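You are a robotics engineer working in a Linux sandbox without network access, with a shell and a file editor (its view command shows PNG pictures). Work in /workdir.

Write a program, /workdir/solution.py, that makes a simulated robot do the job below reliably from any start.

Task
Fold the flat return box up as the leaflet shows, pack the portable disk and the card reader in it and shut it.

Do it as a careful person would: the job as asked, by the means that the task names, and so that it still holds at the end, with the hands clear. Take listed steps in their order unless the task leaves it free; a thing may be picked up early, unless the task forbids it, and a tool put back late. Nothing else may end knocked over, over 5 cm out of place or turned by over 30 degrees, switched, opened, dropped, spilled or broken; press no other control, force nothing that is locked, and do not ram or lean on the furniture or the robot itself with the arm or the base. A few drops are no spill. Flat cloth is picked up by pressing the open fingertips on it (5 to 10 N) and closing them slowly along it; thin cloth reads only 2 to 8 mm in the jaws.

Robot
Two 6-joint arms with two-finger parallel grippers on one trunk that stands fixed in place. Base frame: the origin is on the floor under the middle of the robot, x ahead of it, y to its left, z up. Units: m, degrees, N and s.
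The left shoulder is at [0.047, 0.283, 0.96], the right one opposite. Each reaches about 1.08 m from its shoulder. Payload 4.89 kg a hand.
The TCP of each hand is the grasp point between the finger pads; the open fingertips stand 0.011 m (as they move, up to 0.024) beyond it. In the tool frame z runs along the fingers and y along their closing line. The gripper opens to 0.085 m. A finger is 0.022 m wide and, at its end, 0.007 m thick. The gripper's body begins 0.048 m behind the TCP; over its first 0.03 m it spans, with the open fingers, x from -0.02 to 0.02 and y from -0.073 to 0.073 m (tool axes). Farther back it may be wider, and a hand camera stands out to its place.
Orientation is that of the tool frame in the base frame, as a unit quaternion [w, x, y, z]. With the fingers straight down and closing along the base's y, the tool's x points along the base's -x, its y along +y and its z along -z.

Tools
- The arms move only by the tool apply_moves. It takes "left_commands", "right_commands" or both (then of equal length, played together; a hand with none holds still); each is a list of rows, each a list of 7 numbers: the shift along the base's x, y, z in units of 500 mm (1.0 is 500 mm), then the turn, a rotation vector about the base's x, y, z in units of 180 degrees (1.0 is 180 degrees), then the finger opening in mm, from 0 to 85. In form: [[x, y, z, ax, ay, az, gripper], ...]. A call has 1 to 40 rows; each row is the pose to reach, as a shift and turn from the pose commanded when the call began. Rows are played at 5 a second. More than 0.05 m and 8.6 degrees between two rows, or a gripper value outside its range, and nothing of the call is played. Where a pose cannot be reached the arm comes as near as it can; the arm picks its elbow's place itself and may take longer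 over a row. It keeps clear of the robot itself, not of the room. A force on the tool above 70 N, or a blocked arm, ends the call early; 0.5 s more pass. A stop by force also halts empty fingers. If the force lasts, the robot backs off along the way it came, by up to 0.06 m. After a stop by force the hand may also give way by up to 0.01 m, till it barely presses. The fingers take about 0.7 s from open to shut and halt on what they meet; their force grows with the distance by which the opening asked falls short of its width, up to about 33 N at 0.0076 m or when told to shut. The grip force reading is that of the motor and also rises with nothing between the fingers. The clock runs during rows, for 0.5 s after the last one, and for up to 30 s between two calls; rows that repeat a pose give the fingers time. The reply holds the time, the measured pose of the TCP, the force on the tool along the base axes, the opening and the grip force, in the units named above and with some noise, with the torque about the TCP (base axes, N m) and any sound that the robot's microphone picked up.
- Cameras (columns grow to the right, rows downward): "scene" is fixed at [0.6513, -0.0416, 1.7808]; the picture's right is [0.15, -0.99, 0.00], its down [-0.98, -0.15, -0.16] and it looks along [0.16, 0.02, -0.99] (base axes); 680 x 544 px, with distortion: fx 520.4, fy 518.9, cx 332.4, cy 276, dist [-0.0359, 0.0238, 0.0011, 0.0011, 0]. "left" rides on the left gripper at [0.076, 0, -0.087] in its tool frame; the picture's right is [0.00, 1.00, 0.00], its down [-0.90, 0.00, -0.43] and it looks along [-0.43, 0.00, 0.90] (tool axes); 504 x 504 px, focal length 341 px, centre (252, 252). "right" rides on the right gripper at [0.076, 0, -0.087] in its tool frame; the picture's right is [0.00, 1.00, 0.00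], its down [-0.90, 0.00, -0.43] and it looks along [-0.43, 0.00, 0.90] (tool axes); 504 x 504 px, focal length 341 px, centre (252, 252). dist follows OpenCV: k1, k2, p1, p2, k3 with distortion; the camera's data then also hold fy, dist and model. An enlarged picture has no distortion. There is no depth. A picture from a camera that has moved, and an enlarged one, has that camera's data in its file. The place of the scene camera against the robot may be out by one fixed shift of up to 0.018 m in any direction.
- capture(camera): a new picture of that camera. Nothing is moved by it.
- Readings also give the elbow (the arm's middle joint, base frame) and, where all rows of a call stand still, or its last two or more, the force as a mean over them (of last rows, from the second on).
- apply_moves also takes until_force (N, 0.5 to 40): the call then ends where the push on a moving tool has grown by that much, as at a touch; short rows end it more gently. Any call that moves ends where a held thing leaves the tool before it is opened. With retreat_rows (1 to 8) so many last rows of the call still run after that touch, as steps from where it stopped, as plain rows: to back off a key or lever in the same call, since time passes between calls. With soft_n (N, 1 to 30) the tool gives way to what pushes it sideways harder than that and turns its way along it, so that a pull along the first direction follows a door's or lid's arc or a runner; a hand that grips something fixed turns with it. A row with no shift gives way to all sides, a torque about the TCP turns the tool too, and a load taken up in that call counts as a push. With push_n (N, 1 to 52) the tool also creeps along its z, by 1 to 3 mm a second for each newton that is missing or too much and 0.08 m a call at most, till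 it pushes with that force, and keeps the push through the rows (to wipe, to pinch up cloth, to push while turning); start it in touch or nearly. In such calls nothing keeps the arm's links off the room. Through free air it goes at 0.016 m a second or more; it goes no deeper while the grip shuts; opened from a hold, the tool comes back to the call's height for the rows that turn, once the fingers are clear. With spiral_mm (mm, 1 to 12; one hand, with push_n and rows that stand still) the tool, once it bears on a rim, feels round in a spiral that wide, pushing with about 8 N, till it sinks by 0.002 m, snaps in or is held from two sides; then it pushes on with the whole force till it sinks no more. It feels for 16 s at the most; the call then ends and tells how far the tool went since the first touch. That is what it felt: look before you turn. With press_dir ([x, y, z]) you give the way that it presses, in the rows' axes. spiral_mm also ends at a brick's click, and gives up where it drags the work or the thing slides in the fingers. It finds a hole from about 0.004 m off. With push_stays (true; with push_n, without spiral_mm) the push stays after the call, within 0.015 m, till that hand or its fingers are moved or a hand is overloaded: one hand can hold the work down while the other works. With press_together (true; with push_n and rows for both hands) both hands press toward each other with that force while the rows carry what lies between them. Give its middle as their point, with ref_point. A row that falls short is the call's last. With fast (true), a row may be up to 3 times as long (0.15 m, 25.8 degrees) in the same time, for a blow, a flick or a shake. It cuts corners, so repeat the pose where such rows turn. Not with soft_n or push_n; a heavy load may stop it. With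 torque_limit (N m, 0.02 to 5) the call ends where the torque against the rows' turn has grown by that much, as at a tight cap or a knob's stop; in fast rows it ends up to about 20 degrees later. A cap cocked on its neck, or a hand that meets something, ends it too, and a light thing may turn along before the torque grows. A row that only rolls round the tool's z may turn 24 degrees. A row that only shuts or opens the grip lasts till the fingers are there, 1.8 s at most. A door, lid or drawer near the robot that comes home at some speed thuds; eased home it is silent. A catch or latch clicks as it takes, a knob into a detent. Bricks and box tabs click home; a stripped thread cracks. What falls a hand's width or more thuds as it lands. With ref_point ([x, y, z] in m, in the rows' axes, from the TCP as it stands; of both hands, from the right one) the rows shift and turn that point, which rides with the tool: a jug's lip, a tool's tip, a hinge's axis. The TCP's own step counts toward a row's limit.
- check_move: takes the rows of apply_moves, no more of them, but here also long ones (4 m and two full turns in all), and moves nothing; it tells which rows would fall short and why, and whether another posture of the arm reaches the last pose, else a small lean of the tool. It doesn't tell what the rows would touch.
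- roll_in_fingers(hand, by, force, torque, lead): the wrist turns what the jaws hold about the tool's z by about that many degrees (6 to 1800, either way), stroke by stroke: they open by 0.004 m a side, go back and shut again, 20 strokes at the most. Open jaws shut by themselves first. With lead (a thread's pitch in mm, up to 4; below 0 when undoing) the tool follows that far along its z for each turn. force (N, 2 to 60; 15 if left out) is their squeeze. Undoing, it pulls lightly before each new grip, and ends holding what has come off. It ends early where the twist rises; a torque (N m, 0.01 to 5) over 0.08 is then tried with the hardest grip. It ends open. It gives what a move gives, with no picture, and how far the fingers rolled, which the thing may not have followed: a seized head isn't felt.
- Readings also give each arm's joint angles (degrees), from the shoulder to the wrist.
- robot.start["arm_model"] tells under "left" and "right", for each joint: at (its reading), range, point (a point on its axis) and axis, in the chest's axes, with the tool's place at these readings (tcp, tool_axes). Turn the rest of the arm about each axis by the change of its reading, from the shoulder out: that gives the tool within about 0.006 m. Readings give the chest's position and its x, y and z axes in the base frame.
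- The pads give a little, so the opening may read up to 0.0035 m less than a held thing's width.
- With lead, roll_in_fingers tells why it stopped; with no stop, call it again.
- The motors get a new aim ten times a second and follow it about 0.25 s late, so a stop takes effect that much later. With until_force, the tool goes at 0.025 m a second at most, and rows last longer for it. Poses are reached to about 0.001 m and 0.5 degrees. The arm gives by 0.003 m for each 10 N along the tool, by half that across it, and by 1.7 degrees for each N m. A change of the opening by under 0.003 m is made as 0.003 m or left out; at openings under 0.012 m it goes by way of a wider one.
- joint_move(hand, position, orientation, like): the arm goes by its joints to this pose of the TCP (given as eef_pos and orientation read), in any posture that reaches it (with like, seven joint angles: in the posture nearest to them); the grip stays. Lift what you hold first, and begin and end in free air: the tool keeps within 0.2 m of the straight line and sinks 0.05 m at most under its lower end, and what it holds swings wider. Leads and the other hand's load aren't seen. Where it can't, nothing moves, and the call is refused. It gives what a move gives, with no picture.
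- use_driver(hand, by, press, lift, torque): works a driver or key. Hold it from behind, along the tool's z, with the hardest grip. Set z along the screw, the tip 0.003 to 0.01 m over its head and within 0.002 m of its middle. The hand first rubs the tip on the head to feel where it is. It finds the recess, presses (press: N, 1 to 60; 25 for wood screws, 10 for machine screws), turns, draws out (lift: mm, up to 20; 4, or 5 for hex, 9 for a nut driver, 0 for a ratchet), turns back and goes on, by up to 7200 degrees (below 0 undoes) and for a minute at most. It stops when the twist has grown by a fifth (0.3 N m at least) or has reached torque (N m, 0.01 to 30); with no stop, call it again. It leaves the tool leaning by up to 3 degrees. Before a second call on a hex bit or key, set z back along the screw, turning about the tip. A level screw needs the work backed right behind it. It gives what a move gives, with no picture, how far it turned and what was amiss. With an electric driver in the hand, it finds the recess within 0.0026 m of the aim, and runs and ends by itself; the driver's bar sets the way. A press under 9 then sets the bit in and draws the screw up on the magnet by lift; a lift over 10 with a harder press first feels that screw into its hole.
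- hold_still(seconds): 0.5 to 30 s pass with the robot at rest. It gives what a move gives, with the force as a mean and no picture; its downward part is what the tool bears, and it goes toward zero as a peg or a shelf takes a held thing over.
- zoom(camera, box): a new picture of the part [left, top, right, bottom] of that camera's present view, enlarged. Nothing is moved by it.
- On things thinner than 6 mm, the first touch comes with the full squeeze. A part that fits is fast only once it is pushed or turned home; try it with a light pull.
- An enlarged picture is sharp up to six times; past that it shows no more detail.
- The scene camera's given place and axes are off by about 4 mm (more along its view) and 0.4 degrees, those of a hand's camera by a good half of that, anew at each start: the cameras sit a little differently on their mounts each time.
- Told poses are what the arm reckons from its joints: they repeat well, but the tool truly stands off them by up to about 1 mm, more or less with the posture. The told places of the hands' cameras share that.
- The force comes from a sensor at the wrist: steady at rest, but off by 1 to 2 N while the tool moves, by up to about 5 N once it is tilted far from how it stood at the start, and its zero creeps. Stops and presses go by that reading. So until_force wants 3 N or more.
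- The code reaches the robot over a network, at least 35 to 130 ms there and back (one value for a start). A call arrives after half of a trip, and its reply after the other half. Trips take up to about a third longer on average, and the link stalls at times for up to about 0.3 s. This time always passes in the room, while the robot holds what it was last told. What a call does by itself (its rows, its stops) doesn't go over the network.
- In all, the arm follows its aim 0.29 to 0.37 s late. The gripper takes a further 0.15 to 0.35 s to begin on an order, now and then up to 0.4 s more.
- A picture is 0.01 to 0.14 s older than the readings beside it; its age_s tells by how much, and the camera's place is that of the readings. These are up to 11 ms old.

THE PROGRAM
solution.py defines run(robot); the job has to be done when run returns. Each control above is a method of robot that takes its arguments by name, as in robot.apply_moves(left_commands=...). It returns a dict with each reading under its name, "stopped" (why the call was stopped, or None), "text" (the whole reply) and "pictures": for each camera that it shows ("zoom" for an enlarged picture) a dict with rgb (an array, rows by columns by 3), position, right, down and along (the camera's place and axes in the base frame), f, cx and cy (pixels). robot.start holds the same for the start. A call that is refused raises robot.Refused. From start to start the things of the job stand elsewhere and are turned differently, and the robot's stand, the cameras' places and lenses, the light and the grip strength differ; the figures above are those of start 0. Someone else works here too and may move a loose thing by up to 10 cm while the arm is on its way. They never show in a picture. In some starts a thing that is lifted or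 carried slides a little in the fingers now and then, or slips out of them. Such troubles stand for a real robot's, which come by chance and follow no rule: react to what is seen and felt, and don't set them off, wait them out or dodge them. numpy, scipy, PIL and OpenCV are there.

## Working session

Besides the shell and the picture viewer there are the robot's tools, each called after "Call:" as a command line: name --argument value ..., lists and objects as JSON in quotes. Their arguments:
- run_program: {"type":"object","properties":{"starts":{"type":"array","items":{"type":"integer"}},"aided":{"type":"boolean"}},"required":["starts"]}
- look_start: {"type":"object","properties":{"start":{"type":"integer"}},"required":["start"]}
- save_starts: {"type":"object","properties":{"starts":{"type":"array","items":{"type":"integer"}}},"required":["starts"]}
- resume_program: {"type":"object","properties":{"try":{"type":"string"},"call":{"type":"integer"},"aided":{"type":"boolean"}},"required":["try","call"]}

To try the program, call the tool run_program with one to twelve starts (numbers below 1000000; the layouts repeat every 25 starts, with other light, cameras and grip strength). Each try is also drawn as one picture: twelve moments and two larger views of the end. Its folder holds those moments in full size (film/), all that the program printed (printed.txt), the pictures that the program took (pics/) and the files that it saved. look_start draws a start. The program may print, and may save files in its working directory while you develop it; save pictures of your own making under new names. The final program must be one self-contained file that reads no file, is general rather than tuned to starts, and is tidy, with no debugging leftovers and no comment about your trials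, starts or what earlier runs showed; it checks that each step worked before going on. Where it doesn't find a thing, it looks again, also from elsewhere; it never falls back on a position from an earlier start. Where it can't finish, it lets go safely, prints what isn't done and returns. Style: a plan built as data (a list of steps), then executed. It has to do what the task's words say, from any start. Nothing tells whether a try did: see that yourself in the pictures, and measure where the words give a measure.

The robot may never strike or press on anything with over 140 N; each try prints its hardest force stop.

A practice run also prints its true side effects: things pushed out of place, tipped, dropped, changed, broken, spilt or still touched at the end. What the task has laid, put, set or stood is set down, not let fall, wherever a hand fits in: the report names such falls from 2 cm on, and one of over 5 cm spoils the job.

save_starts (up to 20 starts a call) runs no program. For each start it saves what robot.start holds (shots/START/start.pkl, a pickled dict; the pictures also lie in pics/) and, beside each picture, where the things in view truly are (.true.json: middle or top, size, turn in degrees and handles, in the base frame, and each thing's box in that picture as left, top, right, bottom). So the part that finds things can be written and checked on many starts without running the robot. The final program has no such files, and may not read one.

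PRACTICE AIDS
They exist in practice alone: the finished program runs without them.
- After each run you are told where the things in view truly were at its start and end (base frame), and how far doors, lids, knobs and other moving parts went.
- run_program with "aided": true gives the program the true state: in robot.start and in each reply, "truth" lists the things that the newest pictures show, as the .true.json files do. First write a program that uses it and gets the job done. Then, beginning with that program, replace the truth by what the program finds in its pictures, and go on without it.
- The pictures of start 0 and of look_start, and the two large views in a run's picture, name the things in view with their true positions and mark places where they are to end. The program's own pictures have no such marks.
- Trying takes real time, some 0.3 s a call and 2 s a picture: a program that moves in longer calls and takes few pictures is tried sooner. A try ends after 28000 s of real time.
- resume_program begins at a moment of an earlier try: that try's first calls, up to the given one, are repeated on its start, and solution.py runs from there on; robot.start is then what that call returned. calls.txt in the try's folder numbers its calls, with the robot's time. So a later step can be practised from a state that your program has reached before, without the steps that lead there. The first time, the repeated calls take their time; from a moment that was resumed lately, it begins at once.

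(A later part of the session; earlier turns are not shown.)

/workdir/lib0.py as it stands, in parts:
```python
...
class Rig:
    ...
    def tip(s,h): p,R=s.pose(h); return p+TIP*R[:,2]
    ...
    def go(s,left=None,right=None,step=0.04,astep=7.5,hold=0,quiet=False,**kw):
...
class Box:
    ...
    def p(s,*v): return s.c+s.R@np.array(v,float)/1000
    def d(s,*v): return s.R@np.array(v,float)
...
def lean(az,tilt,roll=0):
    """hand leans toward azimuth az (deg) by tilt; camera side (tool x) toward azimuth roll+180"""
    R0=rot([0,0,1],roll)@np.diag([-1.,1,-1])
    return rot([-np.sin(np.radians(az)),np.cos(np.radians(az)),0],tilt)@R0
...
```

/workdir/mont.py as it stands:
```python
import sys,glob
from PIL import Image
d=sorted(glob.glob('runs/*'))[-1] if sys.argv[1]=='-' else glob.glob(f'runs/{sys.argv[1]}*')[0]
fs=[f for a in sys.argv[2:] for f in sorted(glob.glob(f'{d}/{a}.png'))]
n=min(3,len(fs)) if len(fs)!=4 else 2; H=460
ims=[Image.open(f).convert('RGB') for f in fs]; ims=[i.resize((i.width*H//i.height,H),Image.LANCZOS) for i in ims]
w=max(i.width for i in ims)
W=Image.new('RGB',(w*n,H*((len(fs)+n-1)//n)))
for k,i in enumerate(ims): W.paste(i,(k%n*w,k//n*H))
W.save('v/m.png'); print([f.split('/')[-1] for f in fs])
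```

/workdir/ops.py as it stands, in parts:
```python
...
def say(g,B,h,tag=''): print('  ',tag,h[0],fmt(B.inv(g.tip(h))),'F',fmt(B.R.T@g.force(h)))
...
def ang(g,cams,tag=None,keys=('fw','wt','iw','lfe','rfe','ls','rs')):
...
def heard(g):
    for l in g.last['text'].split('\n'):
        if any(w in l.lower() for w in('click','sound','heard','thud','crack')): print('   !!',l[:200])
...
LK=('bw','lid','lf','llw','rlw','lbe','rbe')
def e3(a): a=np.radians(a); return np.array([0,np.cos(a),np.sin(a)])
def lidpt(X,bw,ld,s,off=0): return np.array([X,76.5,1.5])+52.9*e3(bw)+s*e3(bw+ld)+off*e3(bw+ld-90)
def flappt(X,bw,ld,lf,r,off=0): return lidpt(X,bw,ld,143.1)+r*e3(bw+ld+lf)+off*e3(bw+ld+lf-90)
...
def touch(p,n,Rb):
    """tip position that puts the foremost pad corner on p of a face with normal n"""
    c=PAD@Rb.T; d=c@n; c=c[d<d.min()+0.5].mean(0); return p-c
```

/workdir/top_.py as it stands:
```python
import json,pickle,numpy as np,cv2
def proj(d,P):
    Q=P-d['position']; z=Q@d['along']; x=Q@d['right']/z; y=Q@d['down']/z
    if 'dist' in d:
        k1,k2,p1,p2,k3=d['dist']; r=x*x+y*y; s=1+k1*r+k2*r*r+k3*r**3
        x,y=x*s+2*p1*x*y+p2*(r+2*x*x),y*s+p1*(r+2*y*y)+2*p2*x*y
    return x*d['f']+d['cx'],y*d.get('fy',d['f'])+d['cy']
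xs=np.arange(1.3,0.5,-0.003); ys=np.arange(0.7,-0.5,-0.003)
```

View /workdir/v/m.png

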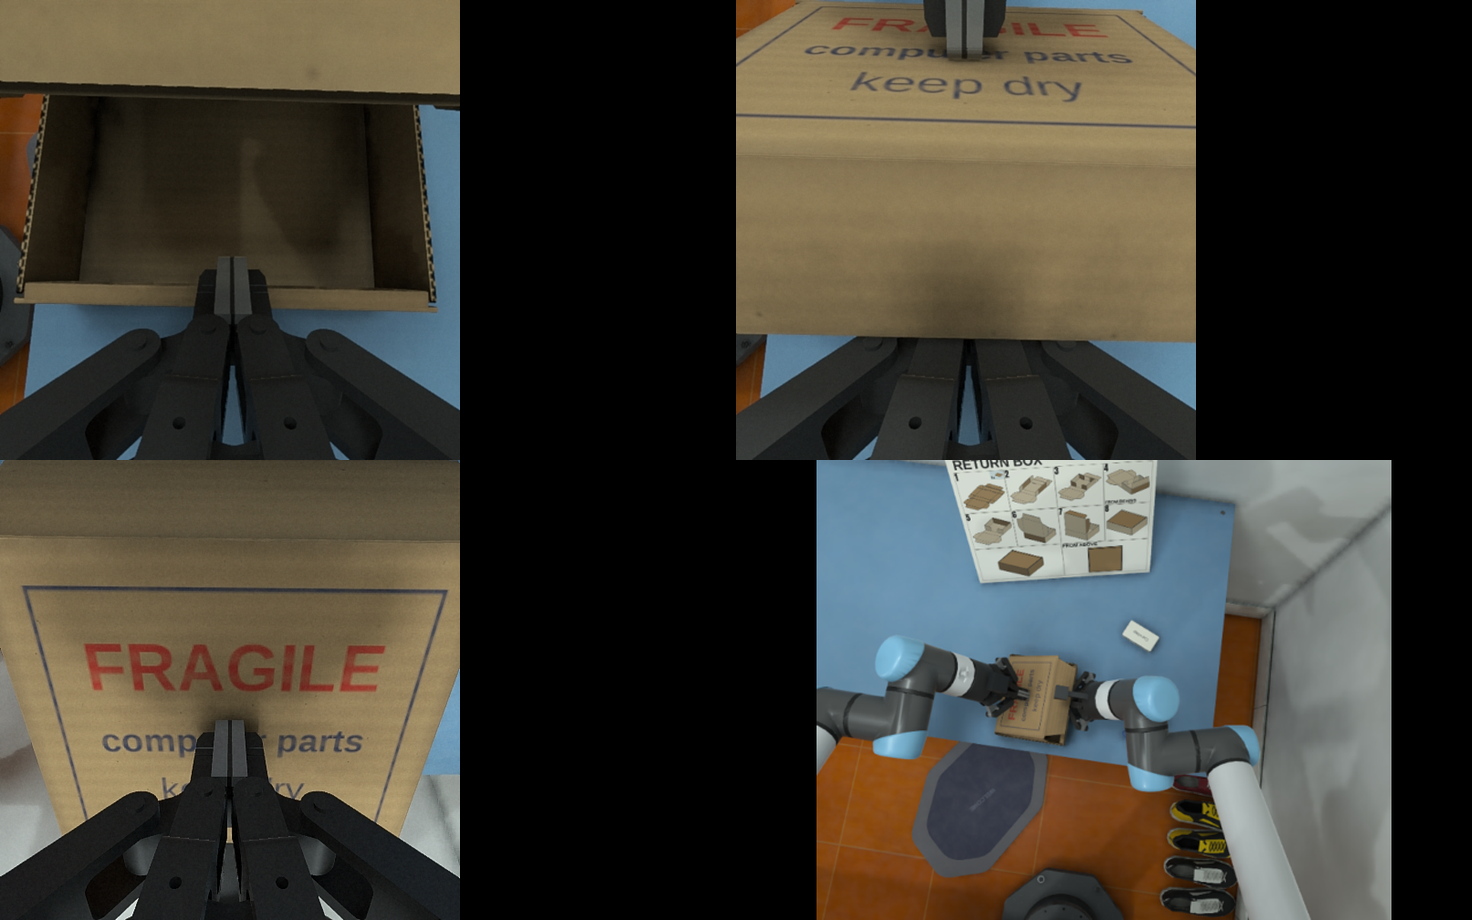

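```bash
cd /workdir; cat > e1.py <<'EOF'
def run(robot):
    robot.start=robot.hold_still(seconds=0.5)
    g=Rig(robot); B=Box(0.7658,0.1138,-0.7); h='right'
    Rr=lean(-90,30,-90); Rb=lean(90,35,-90)
    g.go(right=[(B.p(0,-66,67),),(B.p(0,-115,75),B.R@Rr),(B.p(0,-115,125),),(B.p(0,-85,140),)],step=0.02)
    def fl(ld,lf,r=25): return (B.p(*touch(flappt(0,90,ld,lf,r,1.5),e3(ld+lf),Rr)),B.R@Rr,0)
    g.go(right=[fl(56,60),fl(59,68)],step=0.008,hold=2); say(g,B,h); ang(g,('left','right'),None,LK)
    g.go(left=[(g.tip('left')+[0,0.005,0.015],),(B.p(0,110,100),),(B.p(0,110,50),),(B.p(*touch(np.array([0,78.5,48]),np.array([0,1,0]),Rb)),)],step=0.02,hold=1)
    say(g,B,'left'); ang(g,('left','right'),'a',LK)
    cur=np.array([59,68.])
    for m in ((62,85),(66,105),(71,110),(75,103)):
        m=np.array(m); g.go(right=[fl(*(cur*(1-t)+m*t)) for t in np.linspace(0,1,5)[1:]],hold=2); cur=m
        say(g,B,h,str(m)); say(g,B,'left'); ang(g,('left','right'),f'b{m[0]}',LK)
    g.go(left=[(B.p(0,110,55),),(B.p(0,100,110),),(B.p(0,0,110),B.R@lean(90,20,-90))],step=0.02); ang(g,('left','right'),None,LK)
    Rb=lean(90,20,-90)
    g.go(left=[(B.p(*touch(lidpt(0,90,75,90,1.5),e3(75),Rb)),)],step=0.01,hold=2); say(g,B,'left'); ang(g,('left','right'),None,LK)
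    g.go(right=[(g.tip('right')+[0,-0.04,0.02],)],step=0.01); ang(g,('left','right'),'c',LK)
    for a in (80,85,88,90,91):
        g.go(left=[(B.p(*touch(lidpt(0,90,a,100,1.5),e3(a),Rb)),)],step=0.004,hold=2); say(g,B,'left',str(a)); heard(g); ang(g,('left','right'),None,LK)
    g.go(left=[(g.tip('left')+[0,0,0.03],)],step=0.004); g.go(left=[(g.tip('left')+[0,0.05,0.07],)]); robot.hold_still(seconds=3); ang(g,('left','right','scene'),'d',LK)
EOF
cat lib0.py ops.py e1.py > solution.py
```

```text
(no output)
```

Call:
resume_program --try "037_start0" --call 300 --aided true

```text
start 0: the program ran to its end; ended at 575 s after 50 calls; force stops 2, the hardest at 88 N; side effects: none; picture: runs/038_start0/film.png
truly, at the start (base frame, m): flat return box middle [0.817, 0.13, 0.741], turned -15.0 degrees; portable disk middle [0.735, -0.142, 0.748], turned -48.0 degrees; flat return box inside top [0.817, 0.131, 0.743], turned -15.0 degrees; card reader middle [0.958, -0.103, 0.748], turned 65.0 degrees; flat return box left back ear middle [0.728, 0.259, 0.741], turned to 0.0 degrees (shut 90.0, open 0.0); flat return box left side middle [0.702, 0.16, 0.741], turned to -0.0 degrees (shut 90.0, open 0.0); flat return box left front ear middle [0.676, 0.06, 0.741], turned to -0.0 degrees (shut 90.0, open 0.0); flat return box left lid wing middle [0.765, 0.355, 0.741], turned to 0.0 degrees (shut 90.0, open 0.0); flat return box back wall middle [0.843, 0.229, 0.741], turned to -0.0 degrees (shut 90.0, open 0.0); flat return box lid middle [0.868, 0.324, 0.741], turned to 0.0 degrees (shut 90.0, open 0.0); flat return box front wall middle [0.79, 0.03, 0.741], turned to -0.0 degrees (shut 90.0, open 0.0); flat return box wall top middle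 [0.783, 0.001, 0.741], turned to -0.0 degrees (shut 90.0, open 0.0); flat return box inner wall middle [0.775, -0.028, 0.741], turned to -0.0 degrees (shut 90.0, open 0.0); flat return box lid flap middle [0.891, 0.415, 0.741], turned to 0.0 degrees (shut 90.0, open 0.0); flat return box right back ear middle [0.957, 0.199, 0.741], turned to 0.0 degrees (shut 90.0, open 0.0); flat return box right side middle [0.931, 0.1, 0.741], turned to -0.0 degrees (shut 90.0, open 0.0)
truly, at the end (base frame, m): flat return box middle [0.766, 0.115, 0.741], turned -1.0 degrees; portable disk middle [0.735, -0.142, 0.748], turned -48.0 degrees; card reader middle [0.958, -0.103, 0.748], turned 65.0 degrees; flat return box wall top middle [0.765, 0.042, 0.795], turned to 84.2 degrees (shut 90.0, open 0.0); flat return box front wall middle [0.765, 0.038, 0.768], turned to 89.5 degrees (shut 90.0, open 0.0); flat return box inner wall middle [0.765, 0.045, 0.769], turned to 95.0 degrees (shut 90.0, open 0.0); flat return box lid flap middle [0.765, 0.05, 0.771], turned to 86.7 degrees (shut 90.0, open 0.0); flat return box lid middle [0.766, 0.122, 0.794], turned to 93.1 degrees (shut 90.0, open 0.0); flat return box back wall middle [0.767, 0.193, 0.768], turned to 87.7 degrees (shut 90.0, open 0.0); flat return box right lid wing middle [0.854, 0.118, 0.773], turned to 88.3 degrees (shut 90.0, open 0.0); flat return box left lid wing middle [0.678, 0.12, 0.773], turned to 88.0 degrees (shut 90.0, open 0.0); flat return box right side middle [0.858, 0.114, 0.768], turned to 89.4 degrees (shut 90.0, open 0.0); flat return box left side middle [0.674, 0.116, 0.768], turned to 89.4 degrees (shut 90.0, open 0.0); flat return box left back ear middle [0.705, 0.189, 0.768], turned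 to 89.6 degrees (shut 90.0, open 0.0); flat return box right back ear middle [0.829, 0.188, 0.768], turned to 89.6 degrees (shut 90.0, open 0.0); leaflet middle [1.176, 0.121, 0.873], turned -78.0 degrees
truly, parts that move: flat return box left back ear turns from 90 (shut) to 0 (open) degrees: 0 at the start, 0 to 101.1 on the way, 89.6 at the end; flat return box left side turns from 90 (shut) to 0 (open) degrees: -0 at the start, -0 to 89.4 on the way, 89.4 at the end; flat return box left front ear turns from 90 (shut) to 0 (open) degrees: -0 at the start, -0 to -0 on the way, -0 at the end; flat return box left lid wing turns from 90 (shut) to 0 (open) degrees: 0 at the start, 0 to 88 on the way, 88 at the end; flat return box back wall turns from 90 (shut) to 0 (open) degrees: -0 at the start, -0 to 90.8 on the way, 87.7 at the end; flat return box lid turns from 90 (shut) to 0 (open) degrees: 0 at the start, -48.5 to 93.1 on the way, 93.1 at the end; flat return box front wall turns from 90 (shut) to 0 (open) degrees: -0 at the start, -0 to 90.5 on the way, 89.5 at the end; flat return box wall top turns from 90 (shut) to 0 (open) degrees: -0 at the start, -0 to 84.3 on the way, 84.2 at the end
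    r [0.3 -75.9 108.1] F [0.2 1.5 1.0]
      bw 90.3 lid 61.2 lf 65.1 llw 87.1 rlw 88.3 lbe 89.9 rbe 89.9 [0.766, 0.111, 0.741] -1.0 
    l [0.1 86.4 41.1] F [-0.7 0.6 -1.0]
      bw 90.0 lid 60.7 lf 67.9 llw 87.1 rlw 88.3 lbe 89.6 rbe 89.6 [0.766, 0.111, 0.741] -1.0 
   [62 85] r [0.2 -73.9 95.1] F [1.1 0.1 1.5]
    l [0.1 86.7 41.3] F [-1.1 1.2 -1.4]
      bw 87.2 lid 67.4 lf 80.4 llw 87.2 rlw 88.3 lbe 89.4 rbe 89.4 [0.766, 0.111, 0.741] -1.0 
   [ 66 105] r [0.2 -69.2 81.8] F [1.4 -2.1 1.8]
    l [0.1 87.4 41.4] F [-1.2 3.2 -1.3]
      bw 86.4 lid 72.4 lf 103.4 llw 87.3 rlw 88.3 lbe 89.3 rbe 89.3 [0.766, 0.111, 0.741] -1.0 
   [ 71 110] r [-0.0 -69.7 70.0] F [0.4 -2.5 1.4]
    l [0.2 87.6 41.4] F [-1.2 3.7 -1.2]
      bw 86.2 lid 77.5 lf 107.9 llw 87.4 rlw 88.3 lbe 89.3 rbe 89.3 [0.766, 0.111, 0.741] -1.0 
   [ 75 103] r [0.5 -72.9 60.1] F [0.2 -1.2 1.1]
    l [0.2 87.2 41.4] F [-0.9 3.1 -1.2]
      bw 86.7 lid 80.8 lf 103.0 llw 87.6 rlw 88.3 lbe 89.4 rbe 89.4 [0.766, 0.111, 0.741] -1.0 
      bw 86.5 lid 80.3 lf 93.3 llw 87.5 rlw 88.3 lbe 89.3 rbe 89.3 [0.766, 0.115, 0.741] -1.0 
    l [-0.1 -21.1 82.2] F [-0.6 0.6 -0.5]
      bw 86.5 lid 80.3 lf 93.3 llw 87.5 rlw 88.3 lbe 89.3 rbe 89.3 [0.766, 0.115, 0.741] -1.0 
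      bw 86.5 lid 80.3 lf 93.3 llw 87.5 rlw 88.3 lbe 89.3 rbe 89.3 [0.766, 0.115, 0.741] -1.0 
   80 l [0.3 -32.8 76.8] F [-0.4 1.6 -0.2]
      bw 87.2 lid 83.3 lf 93.1 llw 87.6 rlw 88.3 lbe 89.4 rbe 89.4 [0.766, 0.115, 0.741] -1.0 
   85 l [0.5 -34.3 68.4] F [-0.4 1.0 0.2]
      bw 87.3 lid 87.8 lf 90.9 llw 87.8 rlw 88.3 lbe 89.4 rbe 89.4 [0.766, 0.115, 0.741] -1.0 
   88 l [0.4 -34.6 63.3] F [-0.5 0.1 0.9]
      bw 87.5 lid 90.4 lf 89.0 llw 87.9 rlw 88.3 lbe 89.5 rbe 89.5 [0.766, 0.115, 0.741] -1.0 
   90 l [0.4 -34.6 59.8] F [-0.3 -0.8 1.3]
      bw 87.6 lid 92.3 lf 87.4 llw 87.9 rlw 88.3 lbe 89.6 rbe 89.6 [0.766, 0.115, 0.741] -1.0 
   91 l [0.4 -35.0 58.3] F [-0.4 -0.6 1.5]
      bw 87.7 lid 93.1 lf 86.7 llw 88.0 rlw 88.3 lbe 89.6 rbe 89.6 [0.766, 0.115, 0.741] -1.0 
      bw 87.7 lid 93.1 lf 86.7 llw 88.0 rlw 88.3 lbe 89.6 rbe 89.6 [0.766, 0.115, 0.741] -1.0
```

```bash
cd /workdir; python3 mont.py 038 b71_right c_right d_left d_right d_scene
```

```text
['b71_right.png', 'c_right.png', 'd_left.png', 'd_right.png', 'd_scene.png']
```

View /workdir/v/m.png

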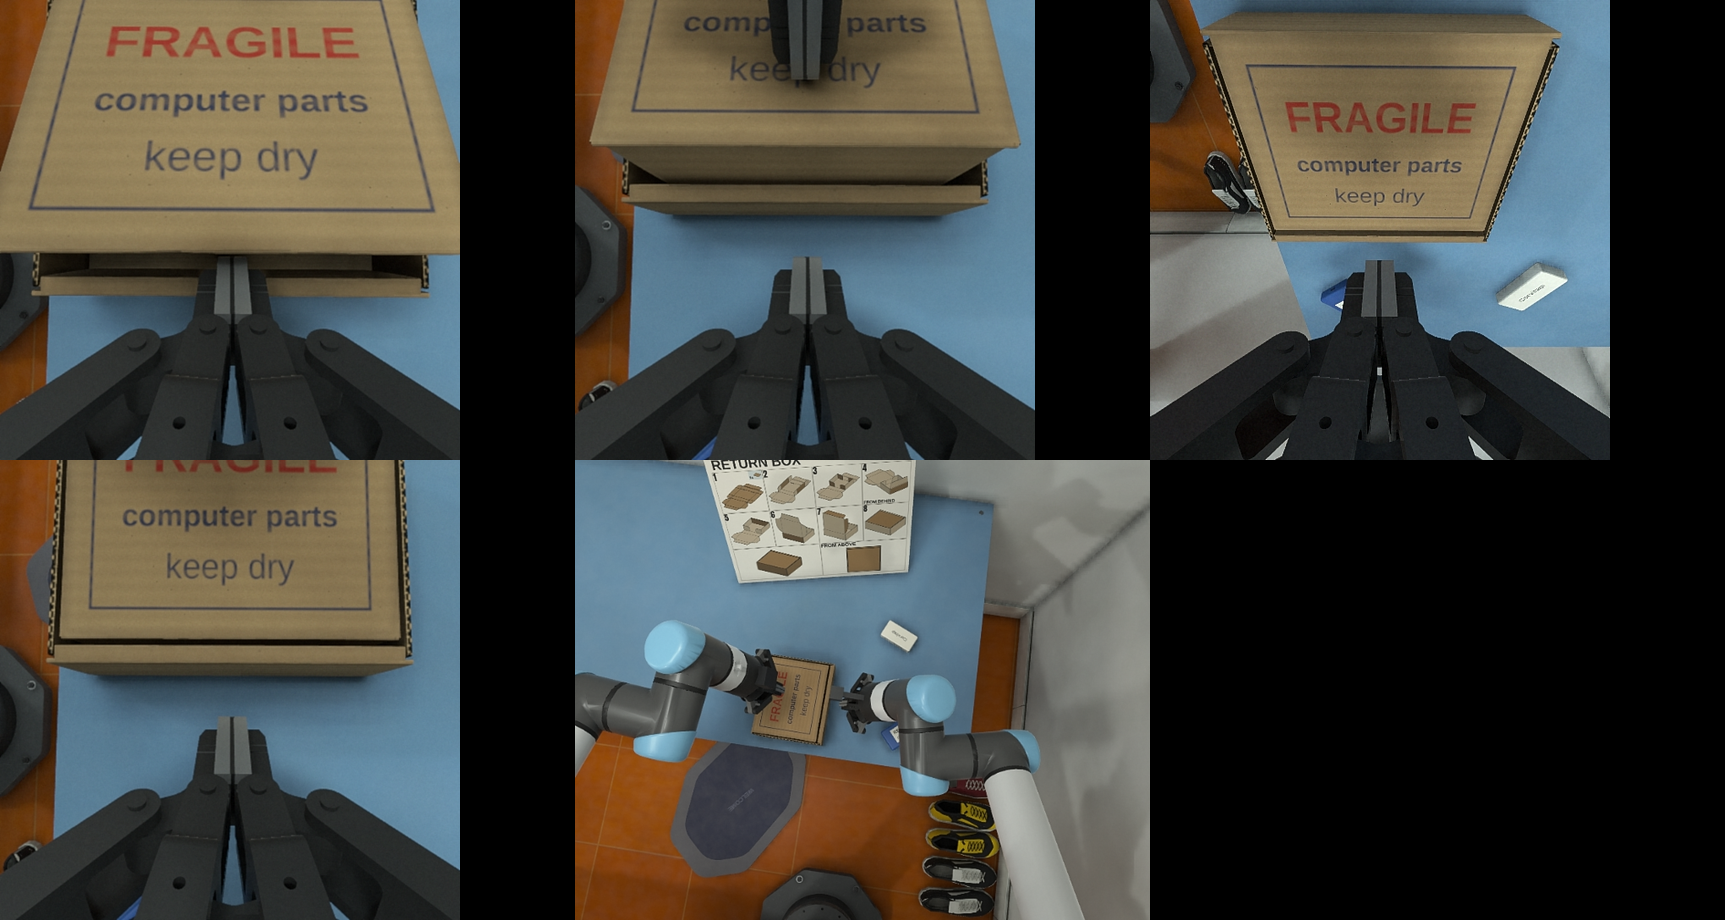

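```bash
cd /workdir; cat > tab2.py <<'EOF'
import json,pickle,numpy as np
for s in range(25):
    T={}
    for c in ['scene','left','right']:
        for t in json.load(open(f'shots/{s}/pics/000_{c}.true.json'))['things']: T[t['name']]=t
    b=T['flat return box']
    def f(n):
        if n not in T: return '   none   '
        c=T[n]['centre']; d=np.array([c[0]-.06,c[1]+.42]); az=np.degrees(np.arctan2(d[1],d[0]))
        return f"({c[0]:.2f},{c[1]:+.2f},{T[n]['yaw']:+4.0f}) r{np.hypot(*d):.2f} a{abs((T[n]['yaw']-az+90)%180-90):2.0f}"
    L=T.get('leaflet')
    print(s,f"{b['centre'][0]:.2f},{b['centre'][1]:+.2f},{b['yaw']:+4.0f}",f('portable disk'),f('card reader'),L and (L['centre'],L['yaw'],L['size']))
EOF
python3 tab2.py; python3 - <<'EOF'
from PIL import Image
W=Image.new('RGB',(340*5,272*5))
for s in range(25): W.paste(Image.fromarray(__import__('pickle').load(open(f'/workdir/shots/{s}/start.pkl','rb'))['pictures']['scene']['rgb']).resize((340,272),Image.LANCZOS),(s%5*340,s//5*272))
W.save('/workdir/v/m.png')
EOF
```

```text
0 0.82,+0.13, -15 (0.73,-0.14, -48) r0.73 a70 (0.96,-0.10, +65) r0.95 a46 None
1 0.79,+0.05, -22 (0.77,-0.18, -24) r0.75 a43 (0.99,-0.18,-131) r0.96 a35 None
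2 0.76,+0.18, -10 (0.84,-0.20, -48) r0.82 a64 (0.71,-0.07,-108) r0.74 a44 None
3 0.78,+0.14,  -5 (0.69,-0.13,-137) r0.69 a18 (0.78,-0.18, -90) r0.76 a71 None
4 0.82,+0.15, +41 (0.84,-0.13, -28) r0.83 a48 (1.02,-0.20,-165) r0.99 a 2 None
5 0.84,+0.11, +26 (0.70,-0.13, -49) r0.71 a73 (0.88,-0.16, -65) r0.86 a83 None
6 0.74,+0.16, +12 (0.68,-0.10, -57) r0.70 a84 (0.81,-0.10,-121) r0.82 a36 None
7 0.83,+0.15, -15 (0.83,-0.21,+141) r0.80 a54 (0.96,-0.09, +83) r0.96 a63 None
8 0.81,+0.24,-148 (0.78,-0.10, -90) r0.79 a66 (0.92,-0.11, -31) r0.91 a51 None
9 0.83,+0.22,  -2 (0.83,-0.18, -21) r0.81 a38 (0.81,-0.04, -60) r0.84 a87 None
10 0.84,+0.19, +14 (0.67,-0.18,-106) r0.66 a53 (0.81,-0.08, -69) r0.82 a86 None
11 0.77,-0.01,  -2 (0.71,-0.26,+134) r0.67 a60 (0.90,-0.25, +51) r0.85 a39 None
12 0.82,+0.17,  +7 (0.70,-0.19, +78) r0.68 a58 (0.89,-0.19,+177) r0.86 a18 None
13 0.76,+0.15,  -1 (0.91,-0.21,+140) r0.88 a54 (0.72,-0.10, -17) r0.73 a43 None
14 0.76,+0.15,-165 (0.69,-0.20, -72) r0.67 a89 (0.89,-0.23,+159) r0.85 a34 None
15 0.75,+0.15,  -6 (0.73,-0.13,-137) r0.73 a19 (0.96,-0.14,-138) r0.94 a25 None
16 0.81,+0.09,  +1 (0.84,-0.25,-138) r0.80 a30 (1.02,-0.33, -61) r0.97 a66 None
17 0.79,+0.18, +36 (0.80,-0.16, -38) r0.78 a57 (0.96,-0.16, +97) r0.94 a81 None
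18 0.76,+0.17, -25 (1.01,-0.06, -59) r1.01 a80 (0.79,-0.10, -70) r0.79 a86 None
19 0.76,+0.20, +22 (0.75,-0.06, +84) r0.78 a56 (0.96,-0.06, -71) r0.97 a87 None
20 0.83,+0.10, +16 (0.72,-0.09, -47) r0.74 a73 (0.93,-0.18, +98) r0.90 a83 None
21 0.80,+0.18,  +1 (0.75,-0.11, +17) r0.76 a 7 (0.99,-0.12, -47) r0.98 a65 None
22 0.77,+0.24, -14 (0.80,-0.15, +13) r0.78 a 7 (0.82,-0.01,+162) r0.86 a46 None
23 0.78,+0.16, +17 (0.76,-0.18,-176) r0.74 a15 (1.01,-0.12, -66) r0.99 a83 None
24 0.82,+0.16, +20 (0.87,-0.08,+170) r0.88 a33 (0.75,-0.11, -15) r0.75 a39 None
```

View /workdir/v/m.png

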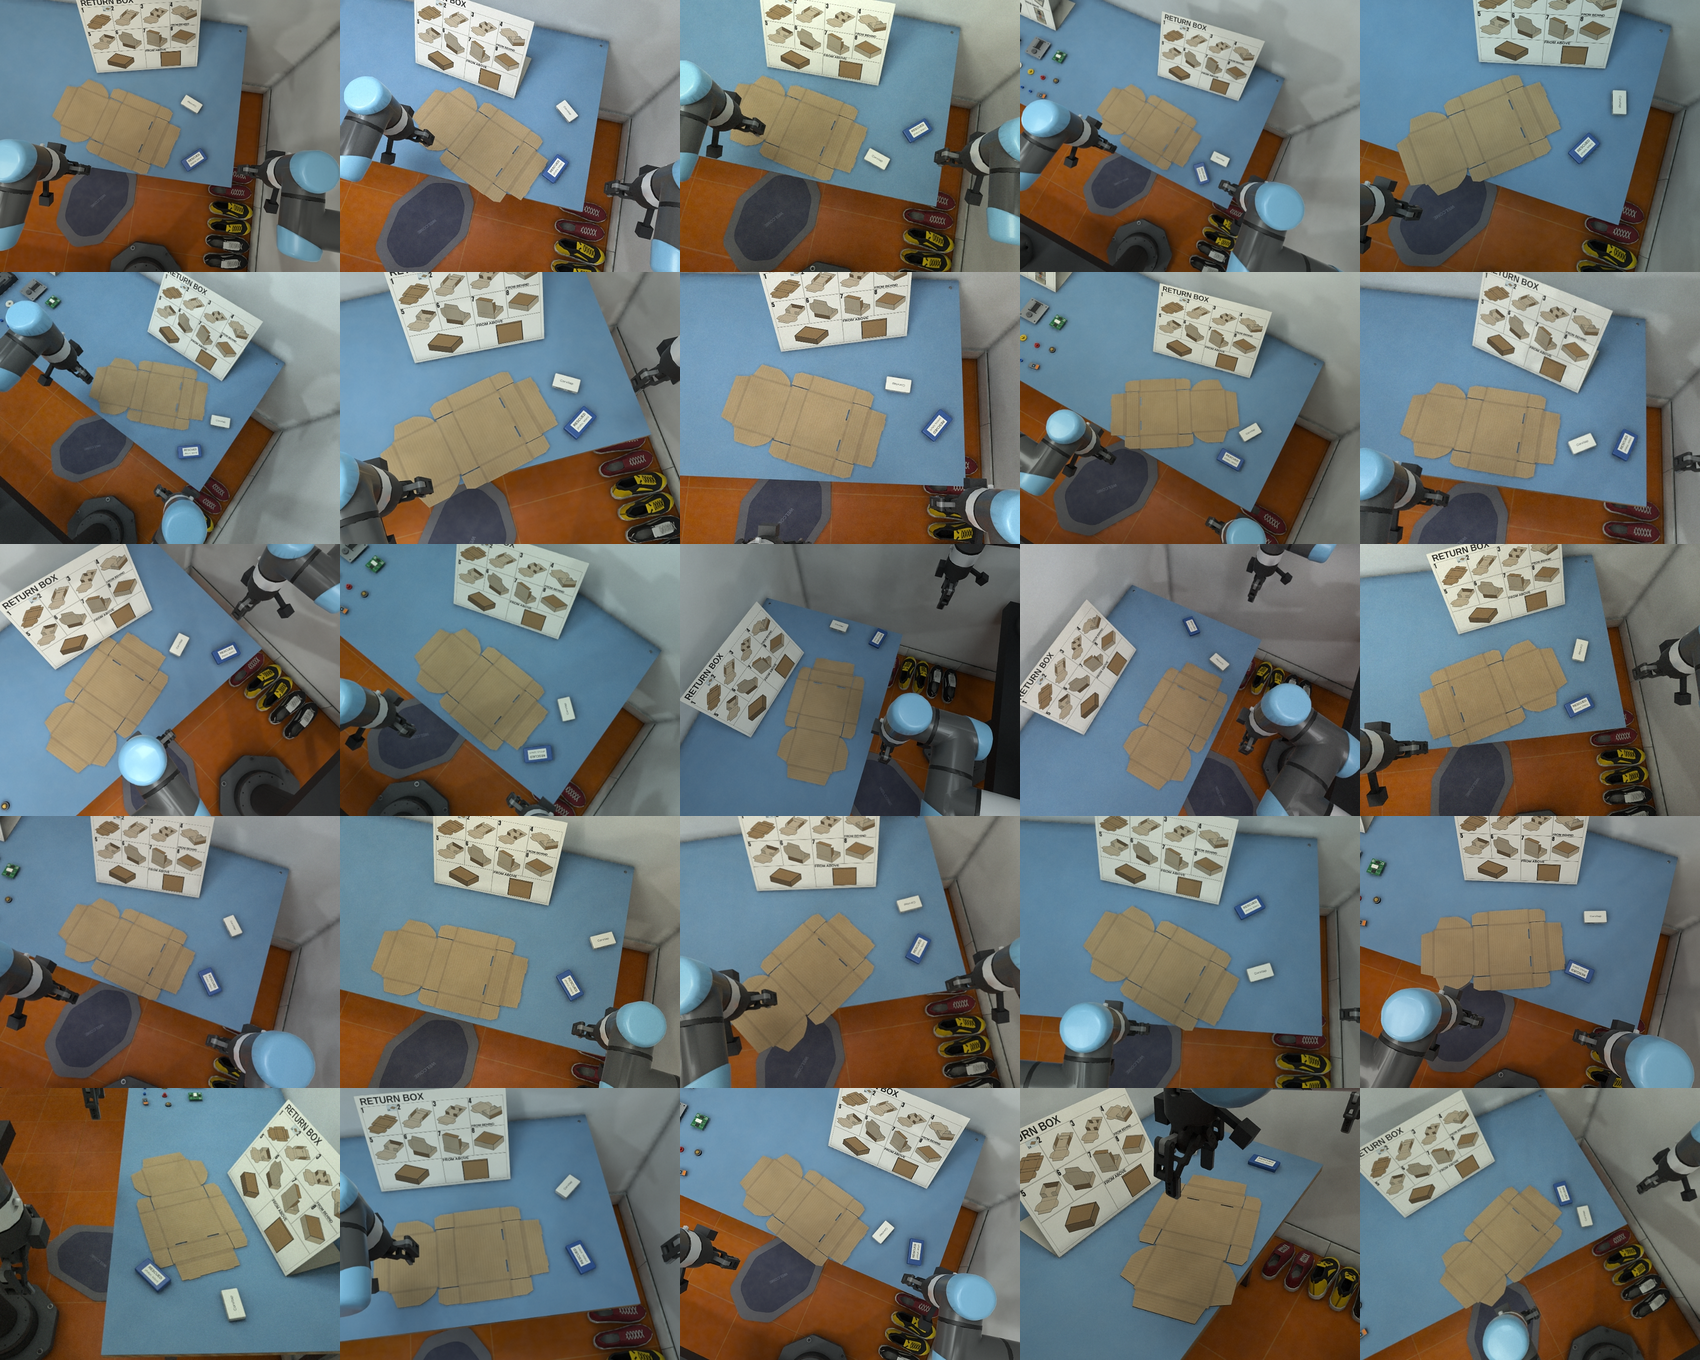

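```bash
cd /workdir; cat > col.py <<'EOF'
import json,pickle,numpy as np,cv2
from PIL import Image
exec(open('top_.py').read().split('xs=')[0])
crops=[]
for s in range(25):
    d=pickle.load(open(f'shots/{s}/start.pkl','rb')); T={}
    for c in ['scene','left','right']:
        for t in json.load(open(f'shots/{s}/pics/000_{c}.true.json'))['things']: T[t['name']]=t
    line=f"{s:2d} "
    for c in ['scene','right']:
        p={k:(np.array(v) if isinstance(v,list) else v) for k,v in d['pictures'][c].items()}
        im=p['rgb'].astype(float); H,W=im.shape[:2]
        def col(n,loc):
            t=T[n]; a=np.radians(t['yaw']); R=np.array([[np.cos(a),-np.sin(a),0],[np.sin(a),np.cos(a),0],[0,0,1]])
            u,v=proj(p,np.array(t['centre'])+R@loc); u,v=int(u+.5),int(v+.5)
            if not(3<u<W-3 and 3<v<H-3): return '     --     '
            q=np.median(im[v-1:v+2,u-1:u+2].reshape(-1,3),0)+6; return f"{np.log(q[0]/q[1]):+.2f},{np.log(q[2]/q[1]):+.2f},{q[1]:3.0f}"
        line+=f"| {c[0]} {p.get('model','')} {p['f']:.0f} card "+col('flat return box',[0,0,0])+' tab '+col('portable disk',[0,0.05,-.008])+' rd '+col('card reader',[.025,.0,.008])+' dk '+col('portable disk',[.042,0,.008])
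        if c=='right':
            u,v=proj(p,np.array(T['portable disk']['centre']))
            if 60<u<440 and 50<v<330: crops.append(p['rgb'][max(0,int(v)-75):max(0,int(v)-75)+150,int(u)-60:int(u)+60])
    print(line)
print(len(crops))
Image.fromarray(cv2.resize(np.hstack([c for c in crops if c.shape==(150,120,3)][:6]),None,fx=2.3,fy=2.3,interpolation=cv2.INTER_CUBIC)).save('v/m.png')
EOF
python3 col.py
```

```text
 0 | s radial 520 card +0.14,-0.31,136 tab -0.26,+0.16,117 rd +0.00,-0.08,213 dk -0.31,+0.39, 89| r  341 card      --      tab -0.32,+0.18,117 rd -0.05,-0.05, 39 dk -0.39,+0.42, 86
 1 | s radial 583 card +0.11,-0.25,153 tab +0.12,-0.25,149 rd -0.02,-0.03,236 dk -0.02,-0.01,245| r  341 card      --      tab +0.08,-0.20,160 rd -0.04,+0.01,254 dk -0.42,+0.44,113
 2 | s radial 597 card +0.11,-0.34,133 tab -0.30,+0.11,137 rd -0.03,-0.11,228 dk -0.45,+0.41, 89| r  341 card      --      tab -0.25,+0.13,157 rd +0.02,-0.07,254 dk -0.42,+0.44,100
 3 | s radial 430 card +0.12,-0.29,139 tab -0.29,+0.17,116 rd -0.03,-0.06,214 dk -0.10,+0.10,154| r  341 card      --      tab -0.32,+0.19,124 rd -0.05,-0.03,225 dk -0.27,+0.33,121
 4 | s radial 664 card +0.05,-0.28,141 tab -0.37,+0.19,135 rd -0.10,-0.04,203 dk -0.11,+0.03,207| r  341 card      --      tab -0.36,+0.21,139 rd -0.07,-0.01,210 dk -0.50,+0.57, 81
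 5 | s radial 454 card +0.08,-0.26,142 tab -0.33,+0.19,131 rd -0.06,-0.05,211 dk -0.37,+0.33, 80| r  341 card +0.03,-0.06, 34 tab -0.31,+0.16,130 rd -0.03,-0.05,209 dk -0.40,+0.45, 85
 6 | s radial 677 card +0.10,-0.29,147 tab -0.30,+0.17,141 rd -0.03,-0.05,226 dk -0.03,-0.03,231| r  341 card      --      tab -0.29,+0.16,153 rd -0.03,-0.04,239 dk -0.33,+0.37,116
 7 | s radial 660 card +0.14,-0.28,159 tab -0.29,+0.16,137 rd -0.01,-0.05,243 dk -0.31,+0.42,102| r  341 card      --      tab -0.23,+0.11,173 rd -0.01,-0.06,259 dk -0.42,+0.44,113
 8 | s radial 710 card +0.14,-0.32,138 tab -0.28,+0.14,110 rd -0.02,-0.09,202 dk -0.33,+0.39, 86| r  341 card      --      tab -0.28,+0.14,152 rd -0.02,-0.06,252 dk -0.40,+0.45,101
 9 | s radial 643 card +0.11,-0.30,149 tab -0.27,+0.18,134 rd -0.03,-0.05,206 dk -0.39,+0.48, 84| r  341 card      --      tab -0.30,+0.17,136 rd -0.03,-0.05,231 dk -0.45,+0.49, 89
10 | s radial 581 card +0.13,-0.30,155 tab -0.27,+0.19,123 rd -0.02,-0.05,176 dk -0.04,+0.01,205| r  341 card      --      tab -0.28,+0.16,120 rd -0.02,-0.08,216 dk -0.28,+0.36, 98
11 | s radial 583 card +0.07,-0.31,133 tab -0.36,+0.19,116 rd -0.09,-0.07,206 dk -0.34,+0.38, 96| r  341 card      --      tab -0.37,+0.20,149 rd -0.07,-0.02,255 dk -0.46,+0.49,105
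12 | s radial 490 card +0.13,-0.26,109 tab -0.32,+0.21, 96 rd -0.04,-0.04,163 dk -0.42,+0.48, 67| r  341 card +0.10,-0.30,156 tab -0.32,+0.16,136 rd -0.04,-0.07,221 dk -0.42,+0.45, 94
13 | s radial 492 card +0.16,-0.29,128 tab -0.26,+0.21,110 rd +0.00,-0.06,148 dk -0.50,+0.50, 51| r  341 card      --      tab -0.31,+0.19,120 rd -0.04,-0.05,200 dk -0.05,+0.04, 44
14 | s radial 561 card +0.15,-0.33,134 tab -0.26,+0.16,127 rd -0.00,-0.10,208 dk -0.41,+0.41, 84| r  341 card      --      tab -0.28,+0.13,134 rd -0.01,-0.09,223 dk -0.23,+0.31,111
15 | s radial 540 card +0.16,-0.29,137 tab -0.27,+0.19,115 rd +0.00,-0.06,206 dk -0.31,+0.43, 91| r  341 card      --      tab -0.33,+0.21,130 rd -0.07,-0.03,224 dk -0.48,+0.54, 89
16 | s radial 710 card +0.13,-0.34,148 tab -0.27,+0.13,127 rd +0.00,-0.11,203 dk -0.33,+0.41, 86| r  341 card      --      tab -0.25,+0.10,138 rd +0.03,-0.10,224 dk -0.38,+0.40, 95
17 | s radial 617 card +0.15,-0.33,126 tab -0.29,+0.13,133 rd -0.00,-0.09,212 dk -0.39,+0.43, 83| r  341 card      --      tab -0.28,+0.13,135 rd -0.00,-0.07,219 dk -0.46,+0.46, 90
18 | s radial 650 card +0.11,-0.30,126 tab -0.32,+0.18,130 rd -0.04,-0.06,202 dk -0.48,+0.48, 81| r  341 card      --      tab -0.07,-0.07, 30 rd -0.07,-0.06,203 dk -0.51,+0.51, 82
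19 | s radial 569 card +0.16,-0.30,130 tab -0.26,+0.17,111 rd +0.00,-0.07,200 dk -0.27,+0.38, 92| r  341 card +0.23,-0.40,128 tab -0.18,+0.07,116 rd +0.09,-0.14,197 dk -0.29,+0.38, 79
20 | s radial 628 card +0.08,-0.34,146 tab -0.28,+0.14,103 rd -0.05,-0.08,209 dk -0.43,+0.43, 57| r  341 card +0.04,-0.11, 28 tab +0.07,-0.29,133 rd -0.06,-0.08,239 dk -0.48,+0.46, 94
21 | s radial 689 card +0.09,-0.27,126 tab -0.34,+0.19,126 rd -0.06,-0.04,194 dk -0.49,+0.50, 80| r  341 card      --      tab -0.36,+0.19,177 rd -0.09,-0.02,227 dk -0.50,+0.47,112
22 | s radial 548 card +0.13,-0.29,141 tab -0.28,+0.17,130 rd -0.02,-0.06,186 dk -0.28,+0.23, 99| r  341 card      --      tab -0.26,+0.16,167 rd +0.00,+0.00,260 dk -0.40,+0.47,106
23 | s radial 686 card +0.15,-0.34,119 tab -0.09,+0.05,150 rd -0.04,-0.08, 26 dk -0.48,+0.48, 73| r  341 card +0.09,-0.29,151 tab -0.33,+0.15,146 rd -0.04,-0.12, 26 dk -0.47,+0.49, 94
24 | s radial 539 card +0.12,-0.31,134 tab -0.28,+0.14,115 rd -0.03,-0.09,198 dk -0.41,+0.44, 83| r  341 card      --      tab -0.26,+0.10,135 rd -0.00,-0.10,211 dk -0.40,+0.40, 91
19
```

View /workdir/v/m.png

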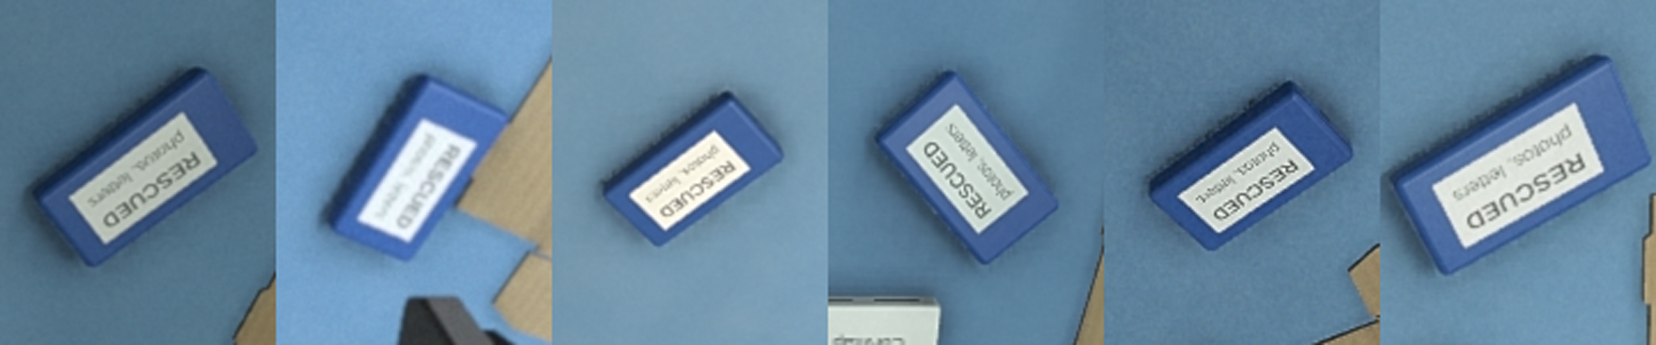

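```bash
cd /workdir; python3 - <<'EOF'
import json,pickle,numpy as np
from PIL import Image
for s in range(25):
    T={}
    for c in ['scene','left','right']:
        for t in json.load(open(f'shots/{s}/pics/000_{c}.true.json'))['things']: T[t['name']]=t
    o={k.replace('flat return box ',''):t['now'] for k,t in T.items() if abs(t.get('now',0))>0.4}
    o.update({k:(t['tilt'],t['centre']) for k,t in T.items() if t.get('tilt')})
    if o: print(s,o)
    if s==1: print(T['flat return box'],T['portable disk'])
d=pickle.load(open('shots/1/start.pkl','rb'))
a=Image.fromarray(d['pictures']['scene']['rgb']).crop((340,250,500,410)).resize((600,600),Image.BICUBIC)
b=Image.fromarray(d['pictures']['right']['rgb']).resize((600,600),Image.BICUBIC)
W=Image.new('RGB',(1200,600));W.paste(a,(0,0));W.paste(b,(600,0));W.save('v/m.png')
print([ (s,{k:v for k,v in pickle.load(open(f'shots/{s}/start.pkl','rb'))['pictures']['left'].items() if k in('f','cx','cy','dist')}) for s in (0,5,9,17)])
EOF
```

```text
{'name': 'flat return box', 'centre': [0.786, 0.054, 0.741], 'size': [0.183, 0.153, 0.003], 'yaw': -22.0, 'tilt': 0, 'foot_top_z': [0.74, 0.743], 'box': [467, 245, 504, 306]} {'name': 'portable disk', 'centre': [0.771, -0.181, 0.748], 'size': [0.096, 0.052, 0.016], 'yaw': -24.0, 'tilt': 0, 'foot_top_z': [0.74, 0.756], 'box': [341, 202, 421, 284]}
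[(0, {'f': 341.2, 'cx': 252.0, 'cy': 252.0}), (5, {'f': 341.2, 'cx': 252.0, 'cy': 252.0}), (9, {'f': 341.2, 'cx': 252.0, 'cy': 252.0}), (17, {'f': 341.2, 'cx': 252.0, 'cy': 252.0})]
```

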